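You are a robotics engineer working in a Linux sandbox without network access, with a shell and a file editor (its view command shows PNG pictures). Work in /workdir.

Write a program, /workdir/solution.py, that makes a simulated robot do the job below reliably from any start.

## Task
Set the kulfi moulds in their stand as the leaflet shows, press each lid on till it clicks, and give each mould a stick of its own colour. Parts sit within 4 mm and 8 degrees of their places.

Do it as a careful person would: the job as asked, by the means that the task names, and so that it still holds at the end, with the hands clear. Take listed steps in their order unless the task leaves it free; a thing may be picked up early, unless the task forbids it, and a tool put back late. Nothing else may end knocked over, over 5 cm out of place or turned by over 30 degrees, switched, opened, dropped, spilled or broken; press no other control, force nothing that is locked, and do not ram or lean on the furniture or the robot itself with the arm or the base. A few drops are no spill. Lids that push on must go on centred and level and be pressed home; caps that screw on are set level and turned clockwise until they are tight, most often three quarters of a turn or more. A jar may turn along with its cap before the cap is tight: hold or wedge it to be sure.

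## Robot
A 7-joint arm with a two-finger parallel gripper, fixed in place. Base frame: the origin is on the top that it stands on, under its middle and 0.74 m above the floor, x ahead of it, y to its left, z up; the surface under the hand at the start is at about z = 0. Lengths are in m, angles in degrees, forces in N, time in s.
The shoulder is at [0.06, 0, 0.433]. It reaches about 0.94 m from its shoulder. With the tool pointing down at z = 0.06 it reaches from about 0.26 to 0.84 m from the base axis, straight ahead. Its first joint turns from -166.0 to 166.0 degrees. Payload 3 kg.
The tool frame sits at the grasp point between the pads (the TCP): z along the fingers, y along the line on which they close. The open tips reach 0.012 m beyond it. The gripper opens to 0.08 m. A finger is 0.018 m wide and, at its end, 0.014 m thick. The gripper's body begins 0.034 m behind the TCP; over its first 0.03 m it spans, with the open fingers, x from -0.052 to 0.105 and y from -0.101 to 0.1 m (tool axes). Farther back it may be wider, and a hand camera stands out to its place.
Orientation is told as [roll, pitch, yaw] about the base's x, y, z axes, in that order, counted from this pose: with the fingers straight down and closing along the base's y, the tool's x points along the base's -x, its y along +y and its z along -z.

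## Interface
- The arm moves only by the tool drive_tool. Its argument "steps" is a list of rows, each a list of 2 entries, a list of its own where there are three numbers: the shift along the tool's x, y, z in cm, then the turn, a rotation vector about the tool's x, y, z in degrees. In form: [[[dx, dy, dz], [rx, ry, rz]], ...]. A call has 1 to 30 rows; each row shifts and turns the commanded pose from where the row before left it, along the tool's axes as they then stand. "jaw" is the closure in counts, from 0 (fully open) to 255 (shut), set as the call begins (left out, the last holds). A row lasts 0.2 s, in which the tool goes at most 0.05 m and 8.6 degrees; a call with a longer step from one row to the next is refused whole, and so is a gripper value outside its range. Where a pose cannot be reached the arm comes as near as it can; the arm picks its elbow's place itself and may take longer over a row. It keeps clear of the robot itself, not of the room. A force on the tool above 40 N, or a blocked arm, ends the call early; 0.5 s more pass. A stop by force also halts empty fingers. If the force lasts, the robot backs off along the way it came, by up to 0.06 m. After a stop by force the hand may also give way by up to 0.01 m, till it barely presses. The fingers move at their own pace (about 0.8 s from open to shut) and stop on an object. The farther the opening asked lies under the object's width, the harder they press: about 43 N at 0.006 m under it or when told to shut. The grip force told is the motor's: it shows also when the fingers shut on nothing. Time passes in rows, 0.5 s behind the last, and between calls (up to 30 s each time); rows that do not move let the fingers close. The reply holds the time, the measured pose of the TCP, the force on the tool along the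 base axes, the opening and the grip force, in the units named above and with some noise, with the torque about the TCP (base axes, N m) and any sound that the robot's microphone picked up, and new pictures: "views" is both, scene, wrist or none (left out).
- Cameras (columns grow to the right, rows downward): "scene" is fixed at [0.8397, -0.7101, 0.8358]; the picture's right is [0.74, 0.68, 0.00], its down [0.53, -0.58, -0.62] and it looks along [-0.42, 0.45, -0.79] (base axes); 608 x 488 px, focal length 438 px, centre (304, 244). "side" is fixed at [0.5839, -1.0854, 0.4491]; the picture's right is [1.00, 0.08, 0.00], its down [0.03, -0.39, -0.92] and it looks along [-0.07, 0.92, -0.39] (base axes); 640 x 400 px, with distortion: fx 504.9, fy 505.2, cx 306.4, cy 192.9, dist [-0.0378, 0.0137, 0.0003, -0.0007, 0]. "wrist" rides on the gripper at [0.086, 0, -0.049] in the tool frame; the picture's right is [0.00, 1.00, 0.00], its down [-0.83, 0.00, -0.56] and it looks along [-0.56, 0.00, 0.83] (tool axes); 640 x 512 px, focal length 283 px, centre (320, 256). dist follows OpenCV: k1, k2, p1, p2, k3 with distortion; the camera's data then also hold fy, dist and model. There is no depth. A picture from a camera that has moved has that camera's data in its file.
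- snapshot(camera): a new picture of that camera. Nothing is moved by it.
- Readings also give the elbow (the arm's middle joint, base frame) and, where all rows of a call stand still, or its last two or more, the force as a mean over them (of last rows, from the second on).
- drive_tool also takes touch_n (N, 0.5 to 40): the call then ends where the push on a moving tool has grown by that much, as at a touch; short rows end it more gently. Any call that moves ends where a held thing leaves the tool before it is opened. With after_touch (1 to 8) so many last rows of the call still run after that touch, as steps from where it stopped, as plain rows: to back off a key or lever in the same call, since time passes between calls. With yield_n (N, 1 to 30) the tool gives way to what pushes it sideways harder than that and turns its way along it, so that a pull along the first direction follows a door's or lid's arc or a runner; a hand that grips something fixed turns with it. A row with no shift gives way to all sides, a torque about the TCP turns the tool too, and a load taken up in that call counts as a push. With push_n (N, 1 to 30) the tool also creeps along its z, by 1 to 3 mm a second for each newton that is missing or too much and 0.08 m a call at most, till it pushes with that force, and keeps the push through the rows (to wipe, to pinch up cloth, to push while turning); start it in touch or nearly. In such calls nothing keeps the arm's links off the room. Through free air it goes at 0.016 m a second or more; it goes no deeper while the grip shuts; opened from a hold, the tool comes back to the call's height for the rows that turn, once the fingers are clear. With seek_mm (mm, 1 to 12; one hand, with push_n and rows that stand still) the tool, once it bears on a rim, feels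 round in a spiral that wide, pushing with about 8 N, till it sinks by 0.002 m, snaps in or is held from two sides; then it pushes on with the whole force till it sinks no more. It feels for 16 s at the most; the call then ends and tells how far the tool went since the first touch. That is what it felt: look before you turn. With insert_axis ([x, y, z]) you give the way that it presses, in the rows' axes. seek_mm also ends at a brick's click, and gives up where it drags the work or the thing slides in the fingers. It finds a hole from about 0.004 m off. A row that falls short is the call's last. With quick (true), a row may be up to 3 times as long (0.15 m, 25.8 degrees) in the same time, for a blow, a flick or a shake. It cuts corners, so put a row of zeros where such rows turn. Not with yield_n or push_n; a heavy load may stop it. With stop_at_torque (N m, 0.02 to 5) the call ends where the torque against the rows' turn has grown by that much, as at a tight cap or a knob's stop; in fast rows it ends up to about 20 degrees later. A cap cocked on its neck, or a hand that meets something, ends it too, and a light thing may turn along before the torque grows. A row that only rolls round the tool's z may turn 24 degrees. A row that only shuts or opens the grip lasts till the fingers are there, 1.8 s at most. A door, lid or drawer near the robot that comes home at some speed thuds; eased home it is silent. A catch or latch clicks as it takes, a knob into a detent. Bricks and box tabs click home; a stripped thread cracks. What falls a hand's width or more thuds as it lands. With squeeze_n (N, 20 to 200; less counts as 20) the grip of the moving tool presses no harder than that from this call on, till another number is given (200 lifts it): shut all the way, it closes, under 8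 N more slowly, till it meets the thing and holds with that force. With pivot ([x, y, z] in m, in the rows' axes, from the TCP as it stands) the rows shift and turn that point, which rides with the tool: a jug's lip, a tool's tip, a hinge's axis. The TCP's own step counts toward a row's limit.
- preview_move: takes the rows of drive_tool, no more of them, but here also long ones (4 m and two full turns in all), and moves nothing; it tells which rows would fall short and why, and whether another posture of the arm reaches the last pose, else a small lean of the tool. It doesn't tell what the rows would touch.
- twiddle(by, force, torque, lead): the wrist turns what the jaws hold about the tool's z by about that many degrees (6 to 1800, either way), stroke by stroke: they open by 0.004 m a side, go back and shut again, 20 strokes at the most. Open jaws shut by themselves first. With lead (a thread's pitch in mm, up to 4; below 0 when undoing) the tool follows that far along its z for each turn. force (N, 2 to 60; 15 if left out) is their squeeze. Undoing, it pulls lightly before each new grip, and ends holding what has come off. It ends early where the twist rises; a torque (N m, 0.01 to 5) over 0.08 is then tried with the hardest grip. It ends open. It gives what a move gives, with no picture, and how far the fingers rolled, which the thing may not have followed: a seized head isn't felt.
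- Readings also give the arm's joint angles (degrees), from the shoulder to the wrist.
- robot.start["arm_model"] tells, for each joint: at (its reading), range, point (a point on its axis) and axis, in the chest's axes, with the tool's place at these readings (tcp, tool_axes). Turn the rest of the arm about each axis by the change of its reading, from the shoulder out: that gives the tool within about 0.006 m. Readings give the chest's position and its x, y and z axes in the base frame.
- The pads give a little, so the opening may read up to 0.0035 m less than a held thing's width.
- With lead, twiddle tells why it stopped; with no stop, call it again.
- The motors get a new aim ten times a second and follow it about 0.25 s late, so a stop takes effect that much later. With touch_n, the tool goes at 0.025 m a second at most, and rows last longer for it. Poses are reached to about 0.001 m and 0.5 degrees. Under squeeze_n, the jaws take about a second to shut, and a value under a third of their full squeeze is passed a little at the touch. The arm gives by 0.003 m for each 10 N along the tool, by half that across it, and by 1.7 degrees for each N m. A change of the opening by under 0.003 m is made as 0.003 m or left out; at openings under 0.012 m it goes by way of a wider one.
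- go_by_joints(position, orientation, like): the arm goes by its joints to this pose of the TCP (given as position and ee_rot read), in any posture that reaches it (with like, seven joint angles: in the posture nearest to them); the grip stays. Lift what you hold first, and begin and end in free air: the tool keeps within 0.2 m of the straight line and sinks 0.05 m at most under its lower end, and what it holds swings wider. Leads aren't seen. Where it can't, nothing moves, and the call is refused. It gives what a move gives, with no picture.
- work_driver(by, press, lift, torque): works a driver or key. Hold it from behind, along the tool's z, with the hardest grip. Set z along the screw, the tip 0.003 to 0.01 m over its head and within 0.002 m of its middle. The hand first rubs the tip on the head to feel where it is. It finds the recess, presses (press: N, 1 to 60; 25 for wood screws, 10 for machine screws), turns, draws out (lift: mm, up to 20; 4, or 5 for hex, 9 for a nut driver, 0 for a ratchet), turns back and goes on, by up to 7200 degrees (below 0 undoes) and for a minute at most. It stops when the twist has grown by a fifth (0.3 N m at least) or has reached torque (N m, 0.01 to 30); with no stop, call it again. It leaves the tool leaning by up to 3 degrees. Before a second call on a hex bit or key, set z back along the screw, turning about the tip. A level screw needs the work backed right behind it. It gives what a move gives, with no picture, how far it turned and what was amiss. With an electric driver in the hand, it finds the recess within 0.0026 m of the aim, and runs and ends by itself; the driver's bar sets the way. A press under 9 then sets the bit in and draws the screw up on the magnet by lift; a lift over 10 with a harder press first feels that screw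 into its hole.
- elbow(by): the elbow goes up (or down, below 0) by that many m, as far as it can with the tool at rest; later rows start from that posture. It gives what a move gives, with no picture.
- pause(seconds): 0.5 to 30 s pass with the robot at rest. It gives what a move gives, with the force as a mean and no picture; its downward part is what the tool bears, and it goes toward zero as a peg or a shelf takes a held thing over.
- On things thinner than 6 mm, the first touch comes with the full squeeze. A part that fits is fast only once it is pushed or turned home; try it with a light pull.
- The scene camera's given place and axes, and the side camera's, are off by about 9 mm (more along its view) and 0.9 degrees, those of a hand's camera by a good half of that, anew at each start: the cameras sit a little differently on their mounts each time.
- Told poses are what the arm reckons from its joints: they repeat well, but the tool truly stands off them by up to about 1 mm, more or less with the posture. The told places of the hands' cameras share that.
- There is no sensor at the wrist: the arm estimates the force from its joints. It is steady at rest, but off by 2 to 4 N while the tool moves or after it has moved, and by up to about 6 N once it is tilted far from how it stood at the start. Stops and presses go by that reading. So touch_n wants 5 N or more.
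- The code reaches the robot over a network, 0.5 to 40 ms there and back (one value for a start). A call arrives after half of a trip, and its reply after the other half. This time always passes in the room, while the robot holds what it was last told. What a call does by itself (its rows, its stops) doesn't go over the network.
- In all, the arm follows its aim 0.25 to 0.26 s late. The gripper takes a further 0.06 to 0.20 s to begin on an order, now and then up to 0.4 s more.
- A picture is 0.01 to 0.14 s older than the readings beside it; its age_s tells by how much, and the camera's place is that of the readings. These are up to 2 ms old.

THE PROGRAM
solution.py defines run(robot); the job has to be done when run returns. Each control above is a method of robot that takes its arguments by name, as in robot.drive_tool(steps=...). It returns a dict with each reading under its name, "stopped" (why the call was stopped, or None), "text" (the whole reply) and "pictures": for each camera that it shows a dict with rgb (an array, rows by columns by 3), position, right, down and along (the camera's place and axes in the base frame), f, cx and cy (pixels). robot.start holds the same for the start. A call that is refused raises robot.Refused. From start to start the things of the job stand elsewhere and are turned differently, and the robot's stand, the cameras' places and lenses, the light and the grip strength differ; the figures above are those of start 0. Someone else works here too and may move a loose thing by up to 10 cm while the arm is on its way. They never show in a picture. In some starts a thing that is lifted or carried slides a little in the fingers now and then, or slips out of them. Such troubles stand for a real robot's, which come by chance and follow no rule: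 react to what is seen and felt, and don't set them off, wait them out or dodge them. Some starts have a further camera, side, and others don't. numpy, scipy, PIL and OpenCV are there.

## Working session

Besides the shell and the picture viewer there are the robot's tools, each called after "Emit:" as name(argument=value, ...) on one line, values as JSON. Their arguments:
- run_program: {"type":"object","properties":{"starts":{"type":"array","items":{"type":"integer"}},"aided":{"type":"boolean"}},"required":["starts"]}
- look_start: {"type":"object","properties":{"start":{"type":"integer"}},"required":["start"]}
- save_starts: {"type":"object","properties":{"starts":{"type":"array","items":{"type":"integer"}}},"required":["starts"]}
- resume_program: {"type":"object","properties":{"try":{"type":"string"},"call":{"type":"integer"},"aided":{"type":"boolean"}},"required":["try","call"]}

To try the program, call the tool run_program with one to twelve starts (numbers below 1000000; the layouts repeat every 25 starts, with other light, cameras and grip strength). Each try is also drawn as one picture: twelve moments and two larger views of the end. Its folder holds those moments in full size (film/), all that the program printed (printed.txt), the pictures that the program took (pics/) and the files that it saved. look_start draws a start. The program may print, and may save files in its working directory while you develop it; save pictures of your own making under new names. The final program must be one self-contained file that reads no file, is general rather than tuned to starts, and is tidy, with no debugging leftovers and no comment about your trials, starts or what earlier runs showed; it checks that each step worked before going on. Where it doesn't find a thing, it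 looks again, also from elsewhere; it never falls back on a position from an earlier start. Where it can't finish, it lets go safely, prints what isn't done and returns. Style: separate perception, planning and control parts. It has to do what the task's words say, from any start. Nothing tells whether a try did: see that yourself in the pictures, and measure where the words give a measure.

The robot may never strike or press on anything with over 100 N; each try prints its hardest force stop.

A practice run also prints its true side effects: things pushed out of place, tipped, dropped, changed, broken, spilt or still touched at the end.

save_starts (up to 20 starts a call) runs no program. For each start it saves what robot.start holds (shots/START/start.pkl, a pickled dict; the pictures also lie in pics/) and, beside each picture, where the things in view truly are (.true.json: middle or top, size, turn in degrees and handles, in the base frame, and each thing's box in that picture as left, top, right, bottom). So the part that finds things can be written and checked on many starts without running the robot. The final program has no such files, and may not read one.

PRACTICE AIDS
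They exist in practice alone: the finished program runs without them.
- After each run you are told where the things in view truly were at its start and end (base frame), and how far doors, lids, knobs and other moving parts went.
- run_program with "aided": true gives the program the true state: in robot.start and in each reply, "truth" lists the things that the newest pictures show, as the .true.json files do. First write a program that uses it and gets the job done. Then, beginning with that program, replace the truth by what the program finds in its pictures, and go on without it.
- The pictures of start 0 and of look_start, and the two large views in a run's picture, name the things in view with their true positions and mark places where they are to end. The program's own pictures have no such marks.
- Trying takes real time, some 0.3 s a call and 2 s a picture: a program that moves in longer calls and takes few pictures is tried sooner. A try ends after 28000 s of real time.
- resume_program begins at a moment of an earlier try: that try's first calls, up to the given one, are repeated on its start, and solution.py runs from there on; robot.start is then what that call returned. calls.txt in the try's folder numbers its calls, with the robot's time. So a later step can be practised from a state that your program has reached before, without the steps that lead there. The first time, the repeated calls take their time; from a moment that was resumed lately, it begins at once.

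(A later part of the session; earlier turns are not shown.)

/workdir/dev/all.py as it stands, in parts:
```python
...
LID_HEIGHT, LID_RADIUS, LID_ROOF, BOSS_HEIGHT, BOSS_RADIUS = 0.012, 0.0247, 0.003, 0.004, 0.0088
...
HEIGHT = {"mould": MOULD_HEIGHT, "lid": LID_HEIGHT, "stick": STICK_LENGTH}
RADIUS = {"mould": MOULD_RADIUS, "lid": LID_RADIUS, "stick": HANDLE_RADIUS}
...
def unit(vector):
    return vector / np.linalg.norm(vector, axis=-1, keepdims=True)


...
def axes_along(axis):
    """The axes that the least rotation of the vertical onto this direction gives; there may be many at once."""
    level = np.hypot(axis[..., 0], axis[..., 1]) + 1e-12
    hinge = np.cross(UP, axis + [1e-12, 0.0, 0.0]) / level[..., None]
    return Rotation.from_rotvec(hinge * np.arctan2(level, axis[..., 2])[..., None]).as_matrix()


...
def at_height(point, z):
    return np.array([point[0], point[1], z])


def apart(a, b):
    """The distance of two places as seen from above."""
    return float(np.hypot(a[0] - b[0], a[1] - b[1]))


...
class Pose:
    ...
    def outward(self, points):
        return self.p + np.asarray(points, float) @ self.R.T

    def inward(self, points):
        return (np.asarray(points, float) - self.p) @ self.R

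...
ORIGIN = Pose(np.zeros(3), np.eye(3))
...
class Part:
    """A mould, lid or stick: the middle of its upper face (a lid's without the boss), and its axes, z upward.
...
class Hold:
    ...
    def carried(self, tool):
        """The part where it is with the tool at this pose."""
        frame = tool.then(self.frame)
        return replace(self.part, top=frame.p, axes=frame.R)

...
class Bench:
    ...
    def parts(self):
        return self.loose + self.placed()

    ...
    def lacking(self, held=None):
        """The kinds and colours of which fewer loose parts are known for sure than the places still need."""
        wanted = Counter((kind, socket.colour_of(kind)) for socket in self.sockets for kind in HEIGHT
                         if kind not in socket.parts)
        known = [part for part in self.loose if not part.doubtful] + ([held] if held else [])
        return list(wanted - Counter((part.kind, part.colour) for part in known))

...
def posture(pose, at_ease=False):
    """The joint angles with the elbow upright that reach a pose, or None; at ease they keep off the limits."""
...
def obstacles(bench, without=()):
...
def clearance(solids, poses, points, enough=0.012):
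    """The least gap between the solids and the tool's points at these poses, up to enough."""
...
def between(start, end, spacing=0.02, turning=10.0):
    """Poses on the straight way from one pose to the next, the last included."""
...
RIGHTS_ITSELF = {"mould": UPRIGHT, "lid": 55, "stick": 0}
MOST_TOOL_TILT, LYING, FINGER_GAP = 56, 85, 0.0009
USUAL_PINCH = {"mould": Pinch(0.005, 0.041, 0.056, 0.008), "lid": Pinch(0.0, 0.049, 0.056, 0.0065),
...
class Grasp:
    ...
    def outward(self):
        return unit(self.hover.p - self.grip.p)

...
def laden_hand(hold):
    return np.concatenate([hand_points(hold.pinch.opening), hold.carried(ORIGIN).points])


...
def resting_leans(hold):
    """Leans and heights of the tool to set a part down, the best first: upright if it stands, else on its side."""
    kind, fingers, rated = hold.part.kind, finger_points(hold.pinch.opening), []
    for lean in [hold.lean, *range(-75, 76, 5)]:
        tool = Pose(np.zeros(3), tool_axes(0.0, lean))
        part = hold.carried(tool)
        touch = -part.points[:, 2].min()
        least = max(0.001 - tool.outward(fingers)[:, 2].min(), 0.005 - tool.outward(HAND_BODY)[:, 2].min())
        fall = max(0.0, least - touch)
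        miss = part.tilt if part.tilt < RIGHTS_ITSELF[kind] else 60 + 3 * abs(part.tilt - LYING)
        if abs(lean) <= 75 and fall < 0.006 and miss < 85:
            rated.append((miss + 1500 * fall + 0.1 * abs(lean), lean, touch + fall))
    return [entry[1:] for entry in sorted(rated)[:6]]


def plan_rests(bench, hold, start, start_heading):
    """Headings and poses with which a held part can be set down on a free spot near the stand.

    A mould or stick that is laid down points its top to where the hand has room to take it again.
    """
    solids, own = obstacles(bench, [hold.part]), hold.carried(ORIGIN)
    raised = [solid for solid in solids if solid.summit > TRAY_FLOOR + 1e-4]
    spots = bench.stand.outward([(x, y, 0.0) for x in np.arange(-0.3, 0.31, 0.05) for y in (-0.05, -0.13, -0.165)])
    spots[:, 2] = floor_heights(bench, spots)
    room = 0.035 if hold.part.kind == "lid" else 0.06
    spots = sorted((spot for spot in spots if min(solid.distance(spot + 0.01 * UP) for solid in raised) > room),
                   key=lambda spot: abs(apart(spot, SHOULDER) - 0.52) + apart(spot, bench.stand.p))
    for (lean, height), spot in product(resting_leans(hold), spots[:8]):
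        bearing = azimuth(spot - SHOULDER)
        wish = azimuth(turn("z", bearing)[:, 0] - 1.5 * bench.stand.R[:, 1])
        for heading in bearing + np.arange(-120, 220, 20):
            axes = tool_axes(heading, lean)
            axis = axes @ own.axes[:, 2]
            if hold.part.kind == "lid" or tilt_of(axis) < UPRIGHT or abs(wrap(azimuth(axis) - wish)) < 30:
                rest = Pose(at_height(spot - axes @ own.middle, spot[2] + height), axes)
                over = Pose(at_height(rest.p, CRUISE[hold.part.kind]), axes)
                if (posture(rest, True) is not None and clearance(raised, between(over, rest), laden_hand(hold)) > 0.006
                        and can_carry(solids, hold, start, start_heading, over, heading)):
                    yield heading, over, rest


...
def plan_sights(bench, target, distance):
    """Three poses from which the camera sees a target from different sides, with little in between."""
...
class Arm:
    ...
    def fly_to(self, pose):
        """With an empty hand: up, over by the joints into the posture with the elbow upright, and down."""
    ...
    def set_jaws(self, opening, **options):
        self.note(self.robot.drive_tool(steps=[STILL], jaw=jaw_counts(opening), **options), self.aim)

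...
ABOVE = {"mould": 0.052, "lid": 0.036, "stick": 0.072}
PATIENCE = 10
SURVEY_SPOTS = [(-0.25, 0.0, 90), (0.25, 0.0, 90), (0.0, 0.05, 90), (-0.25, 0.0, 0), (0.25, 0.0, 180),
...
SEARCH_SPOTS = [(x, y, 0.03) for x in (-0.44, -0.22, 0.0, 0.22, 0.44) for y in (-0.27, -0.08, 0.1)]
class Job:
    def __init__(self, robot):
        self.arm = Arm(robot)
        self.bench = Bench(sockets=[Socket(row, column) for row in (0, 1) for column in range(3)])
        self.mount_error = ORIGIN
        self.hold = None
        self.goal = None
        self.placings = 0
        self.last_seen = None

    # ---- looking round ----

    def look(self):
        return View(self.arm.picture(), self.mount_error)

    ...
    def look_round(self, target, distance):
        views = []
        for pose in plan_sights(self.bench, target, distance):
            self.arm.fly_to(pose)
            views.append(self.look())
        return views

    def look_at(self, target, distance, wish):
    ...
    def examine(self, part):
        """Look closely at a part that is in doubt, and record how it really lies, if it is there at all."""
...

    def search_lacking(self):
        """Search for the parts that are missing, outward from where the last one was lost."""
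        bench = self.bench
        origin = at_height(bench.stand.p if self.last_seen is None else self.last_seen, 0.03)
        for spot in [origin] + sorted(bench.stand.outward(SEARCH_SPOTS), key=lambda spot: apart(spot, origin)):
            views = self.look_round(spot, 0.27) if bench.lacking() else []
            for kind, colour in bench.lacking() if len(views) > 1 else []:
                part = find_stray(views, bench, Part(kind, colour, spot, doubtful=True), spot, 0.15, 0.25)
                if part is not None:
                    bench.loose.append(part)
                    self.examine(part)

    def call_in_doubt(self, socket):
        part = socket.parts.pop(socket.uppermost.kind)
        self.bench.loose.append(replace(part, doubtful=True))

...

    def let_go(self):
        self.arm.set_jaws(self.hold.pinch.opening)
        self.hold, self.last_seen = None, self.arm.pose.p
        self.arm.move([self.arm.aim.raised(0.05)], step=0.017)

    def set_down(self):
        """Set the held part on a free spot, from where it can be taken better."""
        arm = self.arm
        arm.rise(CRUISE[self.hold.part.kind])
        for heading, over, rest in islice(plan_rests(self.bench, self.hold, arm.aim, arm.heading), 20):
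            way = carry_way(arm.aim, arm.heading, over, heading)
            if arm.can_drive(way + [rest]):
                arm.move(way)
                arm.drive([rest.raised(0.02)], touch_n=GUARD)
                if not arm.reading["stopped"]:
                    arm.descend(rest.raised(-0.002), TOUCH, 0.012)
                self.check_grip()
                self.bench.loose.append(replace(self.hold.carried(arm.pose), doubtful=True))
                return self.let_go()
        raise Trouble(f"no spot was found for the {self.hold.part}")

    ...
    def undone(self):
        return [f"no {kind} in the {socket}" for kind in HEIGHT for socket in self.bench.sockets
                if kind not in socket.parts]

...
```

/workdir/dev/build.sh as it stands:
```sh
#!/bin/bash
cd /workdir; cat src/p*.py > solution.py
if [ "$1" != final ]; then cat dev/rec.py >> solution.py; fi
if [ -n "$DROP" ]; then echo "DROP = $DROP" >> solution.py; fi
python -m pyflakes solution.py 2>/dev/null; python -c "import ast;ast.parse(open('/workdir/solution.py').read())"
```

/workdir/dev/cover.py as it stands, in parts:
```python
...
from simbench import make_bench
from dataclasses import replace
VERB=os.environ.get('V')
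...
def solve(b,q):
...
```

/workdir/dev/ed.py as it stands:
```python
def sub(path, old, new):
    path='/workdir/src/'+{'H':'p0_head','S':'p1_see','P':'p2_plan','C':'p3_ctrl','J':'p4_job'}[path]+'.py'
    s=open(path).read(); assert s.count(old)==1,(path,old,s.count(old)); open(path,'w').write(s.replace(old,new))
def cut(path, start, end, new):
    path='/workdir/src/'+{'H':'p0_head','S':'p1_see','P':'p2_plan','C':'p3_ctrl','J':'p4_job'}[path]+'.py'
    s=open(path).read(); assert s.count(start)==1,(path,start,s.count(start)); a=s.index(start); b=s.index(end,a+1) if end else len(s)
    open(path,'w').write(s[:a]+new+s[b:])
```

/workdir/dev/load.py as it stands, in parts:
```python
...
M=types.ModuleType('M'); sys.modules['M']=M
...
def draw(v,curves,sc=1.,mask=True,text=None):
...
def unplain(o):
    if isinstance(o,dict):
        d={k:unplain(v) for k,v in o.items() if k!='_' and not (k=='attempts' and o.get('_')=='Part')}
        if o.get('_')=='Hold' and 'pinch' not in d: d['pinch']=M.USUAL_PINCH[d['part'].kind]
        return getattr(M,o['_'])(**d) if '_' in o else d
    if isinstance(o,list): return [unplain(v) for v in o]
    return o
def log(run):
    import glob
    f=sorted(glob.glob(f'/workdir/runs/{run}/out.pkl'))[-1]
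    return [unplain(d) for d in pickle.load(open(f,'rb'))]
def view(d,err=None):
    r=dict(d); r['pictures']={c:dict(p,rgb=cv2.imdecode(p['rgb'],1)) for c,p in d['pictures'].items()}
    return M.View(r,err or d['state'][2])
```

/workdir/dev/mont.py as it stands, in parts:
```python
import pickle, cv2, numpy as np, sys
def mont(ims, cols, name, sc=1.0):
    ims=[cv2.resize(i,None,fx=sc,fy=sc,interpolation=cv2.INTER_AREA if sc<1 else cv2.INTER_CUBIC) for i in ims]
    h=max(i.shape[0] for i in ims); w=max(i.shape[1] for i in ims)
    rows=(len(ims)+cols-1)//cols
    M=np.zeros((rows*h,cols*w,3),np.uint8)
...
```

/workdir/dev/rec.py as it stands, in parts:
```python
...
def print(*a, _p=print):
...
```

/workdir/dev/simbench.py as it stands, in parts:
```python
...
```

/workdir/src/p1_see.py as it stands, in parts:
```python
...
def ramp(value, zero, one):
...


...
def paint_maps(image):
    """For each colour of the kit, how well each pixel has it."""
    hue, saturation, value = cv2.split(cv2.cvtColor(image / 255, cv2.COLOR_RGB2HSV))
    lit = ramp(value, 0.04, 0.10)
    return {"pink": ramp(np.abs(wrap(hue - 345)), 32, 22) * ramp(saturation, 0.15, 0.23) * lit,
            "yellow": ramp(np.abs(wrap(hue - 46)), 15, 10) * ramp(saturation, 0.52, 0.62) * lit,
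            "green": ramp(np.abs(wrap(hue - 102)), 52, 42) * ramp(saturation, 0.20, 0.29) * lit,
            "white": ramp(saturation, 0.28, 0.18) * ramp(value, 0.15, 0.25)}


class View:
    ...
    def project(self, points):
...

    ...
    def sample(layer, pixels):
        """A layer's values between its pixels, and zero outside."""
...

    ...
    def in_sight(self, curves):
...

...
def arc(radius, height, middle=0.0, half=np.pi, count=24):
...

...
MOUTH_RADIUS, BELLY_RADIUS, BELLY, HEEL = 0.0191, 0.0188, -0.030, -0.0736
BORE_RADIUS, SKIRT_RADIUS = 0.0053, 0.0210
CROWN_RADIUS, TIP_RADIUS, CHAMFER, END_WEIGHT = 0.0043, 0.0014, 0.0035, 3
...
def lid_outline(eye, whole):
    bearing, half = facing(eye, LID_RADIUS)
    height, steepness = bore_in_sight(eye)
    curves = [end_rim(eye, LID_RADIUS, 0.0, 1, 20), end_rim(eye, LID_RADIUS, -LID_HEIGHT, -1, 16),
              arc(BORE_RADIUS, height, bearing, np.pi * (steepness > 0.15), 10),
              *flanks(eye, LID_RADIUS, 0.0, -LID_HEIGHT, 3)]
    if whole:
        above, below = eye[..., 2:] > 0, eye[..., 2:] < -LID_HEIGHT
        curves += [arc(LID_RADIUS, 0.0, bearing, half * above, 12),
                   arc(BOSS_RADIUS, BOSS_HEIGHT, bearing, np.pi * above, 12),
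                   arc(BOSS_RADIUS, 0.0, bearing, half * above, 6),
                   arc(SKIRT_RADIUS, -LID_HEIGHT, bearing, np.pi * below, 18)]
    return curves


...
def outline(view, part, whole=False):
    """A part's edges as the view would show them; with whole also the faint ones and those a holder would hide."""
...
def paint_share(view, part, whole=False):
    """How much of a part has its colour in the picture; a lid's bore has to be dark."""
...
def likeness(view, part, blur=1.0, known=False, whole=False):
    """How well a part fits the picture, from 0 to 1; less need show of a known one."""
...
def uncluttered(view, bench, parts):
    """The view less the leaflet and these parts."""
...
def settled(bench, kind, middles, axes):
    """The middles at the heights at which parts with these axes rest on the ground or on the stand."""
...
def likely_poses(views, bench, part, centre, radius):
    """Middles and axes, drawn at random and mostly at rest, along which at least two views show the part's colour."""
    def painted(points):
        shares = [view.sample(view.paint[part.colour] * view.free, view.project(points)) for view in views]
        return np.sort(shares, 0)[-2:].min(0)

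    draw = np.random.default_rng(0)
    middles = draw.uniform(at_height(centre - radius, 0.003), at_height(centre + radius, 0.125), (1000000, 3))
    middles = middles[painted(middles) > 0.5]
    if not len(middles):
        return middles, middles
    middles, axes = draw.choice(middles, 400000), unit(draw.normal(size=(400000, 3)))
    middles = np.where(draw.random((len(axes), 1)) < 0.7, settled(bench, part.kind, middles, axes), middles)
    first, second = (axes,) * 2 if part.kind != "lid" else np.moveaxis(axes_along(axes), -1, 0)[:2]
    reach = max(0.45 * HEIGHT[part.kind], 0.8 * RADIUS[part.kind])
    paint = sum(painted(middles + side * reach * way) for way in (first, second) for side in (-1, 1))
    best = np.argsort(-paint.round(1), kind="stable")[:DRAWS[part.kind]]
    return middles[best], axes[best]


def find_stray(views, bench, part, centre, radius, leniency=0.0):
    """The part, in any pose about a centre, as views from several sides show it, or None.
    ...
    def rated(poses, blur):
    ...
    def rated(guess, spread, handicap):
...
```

```bash
cd /workdir/dev && cat > t23.py <<'EOF'
from load import *
C=unplain(pickle.load(open('strays.pkl','rb')))
G={('021_start511',1191):[.095,0,.07],('021_start517',648):[.034,0,.055],('021_start502',588):[.11,-.01,.01],('021_start511',585):None}
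ims=[]
for run,k,part,c,ds,truth in C:
    if (run,k) in G:
        b=ds[-1]['state'][0]; vs=[view(d) for d in ds]; g=G[run,k]
        if g is None:
            L=log(run); e=next(d for d in L[:-1] if d['n']>=825 and 'pick' in d['where']); print([(b.stand.inward(p.middle).round(3),round(p.tilt)) for p in e['state'][0].loose if p.kind=='lid'],b.stand.inward(c)); continue
        g=b.stand.outward(g)
        f=M.find_stray(vs,b,M.Part('lid','white',g,doubtful=True),g,.025,.9)
        alike=[o for o in b.parts() if o.colour=='white' and not o.doubtful]
        vv=[M.uncluttered(v,b,alike) for v in vs]
        print(run,f and (b.stand.inward(f.middle),round(f.tilt),[round(float(M.likeness(v,f,1.,whole=True)),2) for v in vv],[round(float(M.paint_share(v,f,True)),2) for v in vv],[round(v.in_sight(M.outline(v,f,True)),2) for v in vv]))
        for v in vv:
            im=draw(v,[M.outline(v,f,True)],2); x,y=(np.array([640,512])-v.project(f.middle))*2
            im=cv2.copyMakeBorder(im,150,150,150,150,0); ims.append(im[int(y):int(y)+300,int(x):int(x)+300])
mont(ims,3,'/workdir/view/a.png',1)
EOF
python t23.py
```

```text
021_start502 (array([ 0.1132, -0.0369,  0.0245]), 57, [0.54, 0.14, 0.52], [1.0, 0.98, 0.95], [1.0, 1.0, 0.57])
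[(array([-0.335, -0.01 ,  0.014]), 0), (array([ 0.355, -0.096,  0.014]), 0), (array([ 0.11 , -0.053,  0.006]), 0)] [0.0886 0.0153 0.03  ]
021_start511 (array([0.0947, 0.002 , 0.0718]), 120, [0.78, 0.68, 0.67], [1.0, 0.8, 0.7], [0.8, 0.8, 0.72])
021_start517 (array([0.0346, 0.0017, 0.059 ]), 163, [0.72, 0.61, 0.55], [1.0, 0.78, 1.0], [0.8, 0.93, 0.76])
```

View /workdir/view/a.png

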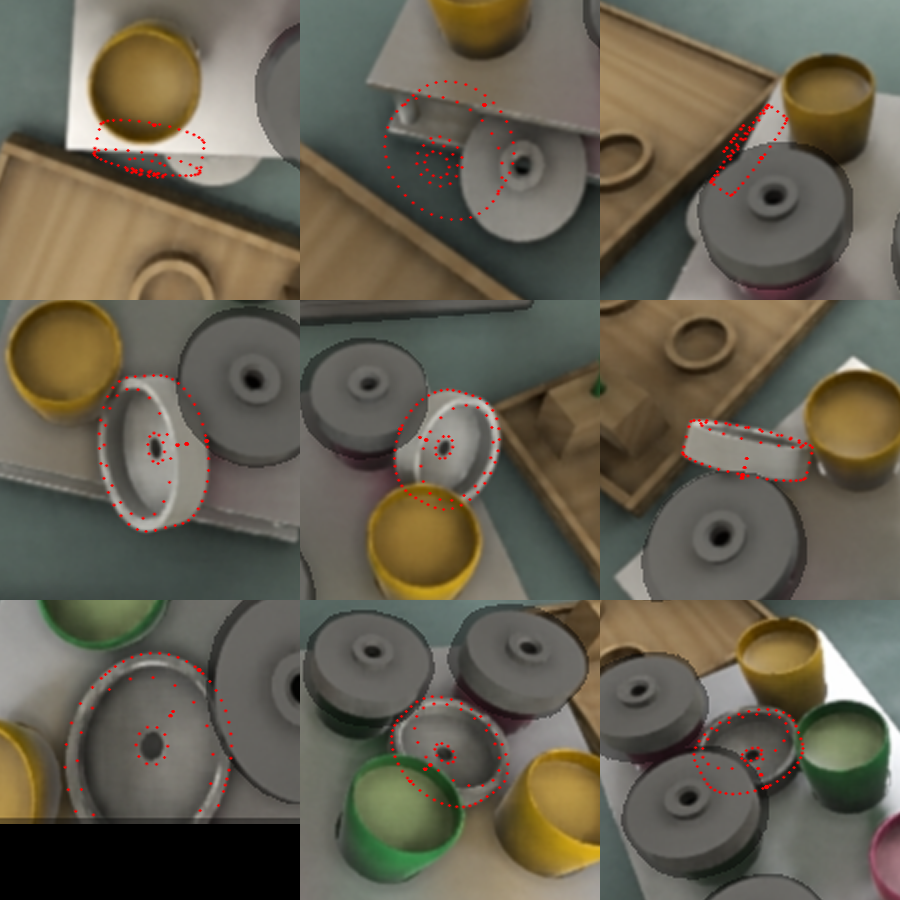

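```bash
cd /workdir/dev && cat > e8.py <<'EOF'
from ed import *
sub('S','''    """For each colour of the kit, how well each pixel has it."""''','''    """For each colour of the kit, how well each pixel has it; and how well it is a dark spot on white."""''')
sub('S','''    return {"pink": ramp''','''    white = ramp(saturation, 0.28, 0.18) * ramp(value, 0.15, 0.25)
    spot = cv2.morphologyEx(value, cv2.MORPH_CLOSE, np.ones((15, 15))) - value
    line = np.max([cv2.morphologyEx(spot, cv2.MORPH_OPEN, kernel.astype(np.uint8))
                   for kernel in (np.ones((1, 17)), np.ones((17, 1)), np.eye(13), np.eye(13)[::-1])], 0)
    bore = ramp((spot - line) / (value + spot + 1e-3), 0.1, 0.3) * ramp(cv2.blur(white, (25, 25)), 0.5, 0.7)
    return {"pink": ramp''')
sub('S','''            "white": ramp(saturation, 0.28, 0.18) * ramp(value, 0.15, 0.25)}''','''            "white": white, "bore": cv2.dilate(bore, np.ones((5, 5)))}''')
sub('S','''    def painted(points):
        shares = [view.sample(view.paint[part.colour] * view.free, view.project(points)) for view in views]''','''    def painted(points, colour=part.colour):
        shares = [view.sample(view.paint[colour] * view.free, view.project(points)) for view in views]''')
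cut('S','''    middles = middles[painted(middles) > 0.5]''','''    best = np.argsort(-paint''','''    weights = (painted(middles) > 0.5) + (100.0 * painted(middles, "bore") if part.kind == "lid" else 0.0)
    if not weights.any():
        return middles[:0], middles[:0]
    middles, axes = draw.choice(middles, 400000, p=weights / weights.sum()), unit(draw.normal(size=(400000, 3)))
    middles = np.where(draw.random((len(axes), 1)) < 0.7, settled(bench, part.kind, middles, axes), middles)
    reach = max(0.45 * HEIGHT[part.kind], 0.8 * RADIUS[part.kind])
    ways = np.moveaxis(axes_along(axes), -1, 0)[:2] if part.kind == "lid" else (axes, axes)
    paint = sum(painted(middles + side * reach * way) for way in ways for side in (-1, 1))
    if part.kind == "lid":
        paint += 3 * painted(middles + axes * LID_HEIGHT / 2, "bore")
''')
sub('S','BORE_RADIUS, SKIRT_RADIUS = 0.0053, 0.0210','FUNNEL_RADIUS, BORE_RADIUS, SKIRT_RADIUS = 0.0053, 0.0031, 0.0210')
sub('S','''arc(BORE_RADIUS, height, bearing, np.pi * (steepness > 0.15), 10)''','''arc(np.where(height > 0, FUNNEL_RADIUS, BORE_RADIUS), height, bearing, np.pi * (steepness > 0.15), 10)''')
EOF
python e8.py && cat > t24.py <<'EOF'
from load import *
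C=unplain(pickle.load(open('strays.pkl','rb'))); ims=[]
for run,k,part,c,ds,truth in C:
    if (run,k) in (('021_start511',1191),('021_start517',648)):
        for d in ds:
            t=time.time(); v=view(d); im=v.image.copy(); im[...,0]+=255*v.paint['bore']; ims.append(np.ascontiguousarray(np.clip(im,0,255).astype(np.uint8)[::-1,::-1])); print('%.2f'%(time.time()-t))
mont(ims,3,'/workdir/view/a.png',.7)
EOF
python t24.py; timeout 560 python strays.py run
```

```text
0.03
0.03
0.02
0.02
0.02
0.02
020_start401 115 yellow mould found (array([ 0.163, -0.168,  0.046]), 157) truth (array([ 0.185, -0.188,  0.019]), 85, 'd0.19')
020_start416 272 pink mould found None truth (array([-0.227,  0.052,  0.026]), 85, 'd0.21')
021_start502 588 white lid found None truth None
021_start505 1019 green stick found (array([-0.194,  0.028,  0.015]), 90) truth None
021_start511 585 white lid found (array([ 0.118, -0.055,  0.025]), 115) truth None
021_start511 1191 white lid found (array([0.095, 0.002, 0.072]), 120) truth None
021_start517 648 white lid found (array([0.034, 0.002, 0.058]), 178) truth None
44 of 51
```

View /workdir/view/a.png

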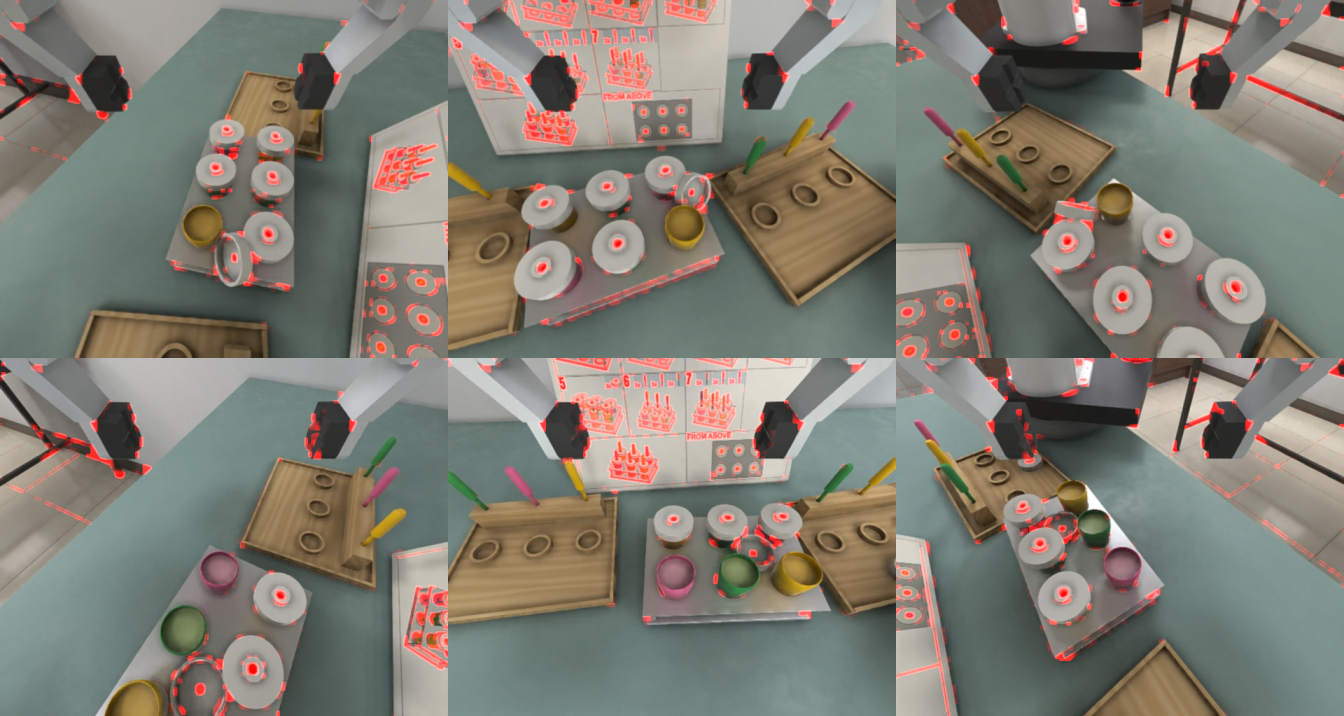

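```bash
cd /workdir/dev && cat > e9.py <<'EOF'
from ed import *
sub('P','''        if abs(lean) <= 75 and fall < 0.006 and miss < 85:
            rated.append((miss + 1500 * fall + 0.1 * abs(lean), lean, touch + fall))
    return [entry[1:] for entry in sorted(rated)[:6]]''','''        if abs(lean) <= 75 and fall < 0.006:
            rated.append((miss + 1500 * fall + 0.1 * abs(lean), lean, touch + fall))
    return [entry[1:] for entry in sorted(rated)[:6] if entry[0] < max(95, min(rated)[0] + 10)]''')
sub('J','''        for pose in plan_sights(self.bench, target, distance):
            self.arm.fly_to(pose)
            views.append(self.look())
''','''        for pose in plan_sights(self.bench, target, distance):
            with suppress(Trouble):
                self.arm.fly_to(pose)
                views.append(self.look())
''')
sub('H','from dataclasses import','from contextlib import suppress\nfrom dataclasses import')
sub('J','''        self.last_seen = None
''','''        self.last_seen = None
        self.vain_searches = Counter()
''')
cut('J','    def search_lacking(self):','    def call_in_doubt(','''    def search_lacking(self):
        """Search for the parts that are missing, outward from where the last one was lost, each time from nearer."""
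        bench, stage = self.bench, len(self.undone())
        origin = at_height(bench.stand.p if self.last_seen is None else self.last_seen, 0.03)
        spots = [origin] + sorted(bench.stand.outward(SEARCH_SPOTS), key=lambda spot: apart(spot, origin))
        for spot in spots if self.vain_searches[stage] < MOST_SEARCHES else []:
            views = self.look_round(spot, 0.27 - 0.04 * self.vain_searches[stage]) if bench.lacking() else []
            for kind, colour in bench.lacking() if len(views) > 1 else []:
                part = find_stray(views, bench, Part(kind, colour, spot, doubtful=True), spot, 0.15, 0.25)
                if part is not None:
                    bench.loose.append(part)
                    self.examine(part)
        self.vain_searches[stage] += bool(bench.lacking())

''')
sub('J','PATIENCE = 10','PATIENCE, MOST_SEARCHES = 14, 2')
sub('J','''    def let_go(self):
        self.arm.set_jaws(self.hold.pinch.opening)''','''    def let_go(self, room=0.0):
        self.arm.set_jaws(self.hold.pinch.opening + 2 * room)''')
sub('J','return self.let_go()','return self.let_go(REST_ROOM - 0.001)')
sub('P','''                if (posture(rest, True) is not None and clearance(raised, between(over, rest), laden_hand(hold)) > 0.006
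''','''                if (posture(rest, True) is not None and clearance(raised, between(over, rest), hand) > REST_ROOM
''')
sub('P','''    solids, own = obstacles(bench, [hold.part]), hold.carried(ORIGIN)''','''    solids, own, hand = obstacles(bench, [hold.part]), hold.carried(ORIGIN), laden_hand(hold)''')
sub('P','MOST_TOOL_TILT, LYING, FINGER_GAP = 56, 85, 0.0009','MOST_TOOL_TILT, LYING, FINGER_GAP, REST_ROOM = 56, 85, 0.0009, 0.006')
EOF
python e9.py && cat > t25.py <<'EOF'
from load import *
from cover import solve
C=unplain(pickle.load(open('strays.pkl','rb')))
for run,k,part,c,ds,truth in C:
    if (run,k) in (('021_start511',1191),('021_start517',648)):
        b=ds[-1]['state'][0]; vs=[view(d) for d in ds]
        f=M.find_stray(vs,b,M.Part('lid','white',c,doubtful=True),c,.15,.25)
        alike=[o for o in b.parts() if o.colour=='white' and not o.doubtful]
        print(run,b.stand.inward(f.middle),f.tilt,[round(float(M.likeness(M.uncluttered(v,b,alike),f,1.,whole=True)),2) for v in vs])
        f.doubtful=False; t=time.time(); print(solve(b,f),'%.0fs'%(time.time()-t))
EOF
python t25.py; timeout 400 python cover.py lid flip 12
```

```text
021_start511 [0.0946 0.0019 0.0717] 119.76001651975842 [0.8, 0.68, 0.67]
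['NONE'] 2s
021_start517 [0.0338 0.0015 0.0583] 178.3834954959043 [0.77, 0.48, 0.68]
['NONE'] 4s
0 ['down138>90', 'down89>0', 'direct0'] r0.23 dir22 tray [-0.032 -0.046] 38 stand [-0.28  0.01] 2s
1 ['down126>90', 'down-72>0', 'direct0'] r0.71 dir-34 tray [ 0.041 -0.049] 139 stand [-0.21 -0.02] 1s
2 ['down150>180', 'down132>90', 'down-96>0', 'direct0'] r0.33 dir36 tray [-0.058 -0.045] -171 stand [ 0.19 -0.07] 4s
3 ['down126>90', 'down84>0', 'direct0'] r0.75 dir-10 tray [-0.018 -0.061] -4 stand [ 0.27 -0.08] 1s
4 ['down132>90', 'down84>0', 'direct0'] r0.60 dir-7 tray [-0.123 -0.142] 18 stand [ 0.11 -0.14] 2s
5 ['down132>90', 'down-72>0', 'direct0'] r0.23 dir-38 tray [-0.049 -0.151] 127 stand [ 0.24 -0.17] 1s
6 ['down132>90', 'down-72>0', 'direct0'] r0.61 dir-42 tray [ 0.121 -0.157] 133 stand [-0.13 -0.1 ] 1s
7 ['down138>90', 'down89>0', 'direct0'] r0.21 dir9 tray [-0.051 -0.035] 47 stand [-0.31  0.08] 2s
8 ['down132>90', 'down84>0', 'direct0'] r0.79 dir-3 tray [ 0.016 -0.144] -11 stand [ 0.33 -0.12] 1s
9 ['down138>90', 'down84>0', 'direct0'] r0.58 dir-29 tray [-0.235  0.081] -1 stand [0.03 0.1 ] 2s
10 ['down126>90', 'down-72>0', 'direct0'] r0.76 dir12 tray [-0.022 -0.066] 177 stand [-0.28 -0.06] 1s
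11 ['down132>90', 'down-72>0', 'direct0'] r0.62 dir-39 tray [ 0.114 -0.126] 132 stand [-0.15 -0.09] 1s
lid flip {(3, 'dire'): 11, (4, 'dire'): 1} time mean 1.6 max 3.6
```

```bash
cd /workdir
dev/build.sh && tail -3 solution.py | cut -c1-100
```

```text
    finally:
        LOG.append({'call': 'end', 'state': (JOB[0].bench, JOB[0].hold, JOB[0].mount_error)})
        pickle.dump(plain(LOG), open('out.pkl', 'wb')); print('cpu %.0f' % (time.process_time() - t)
```

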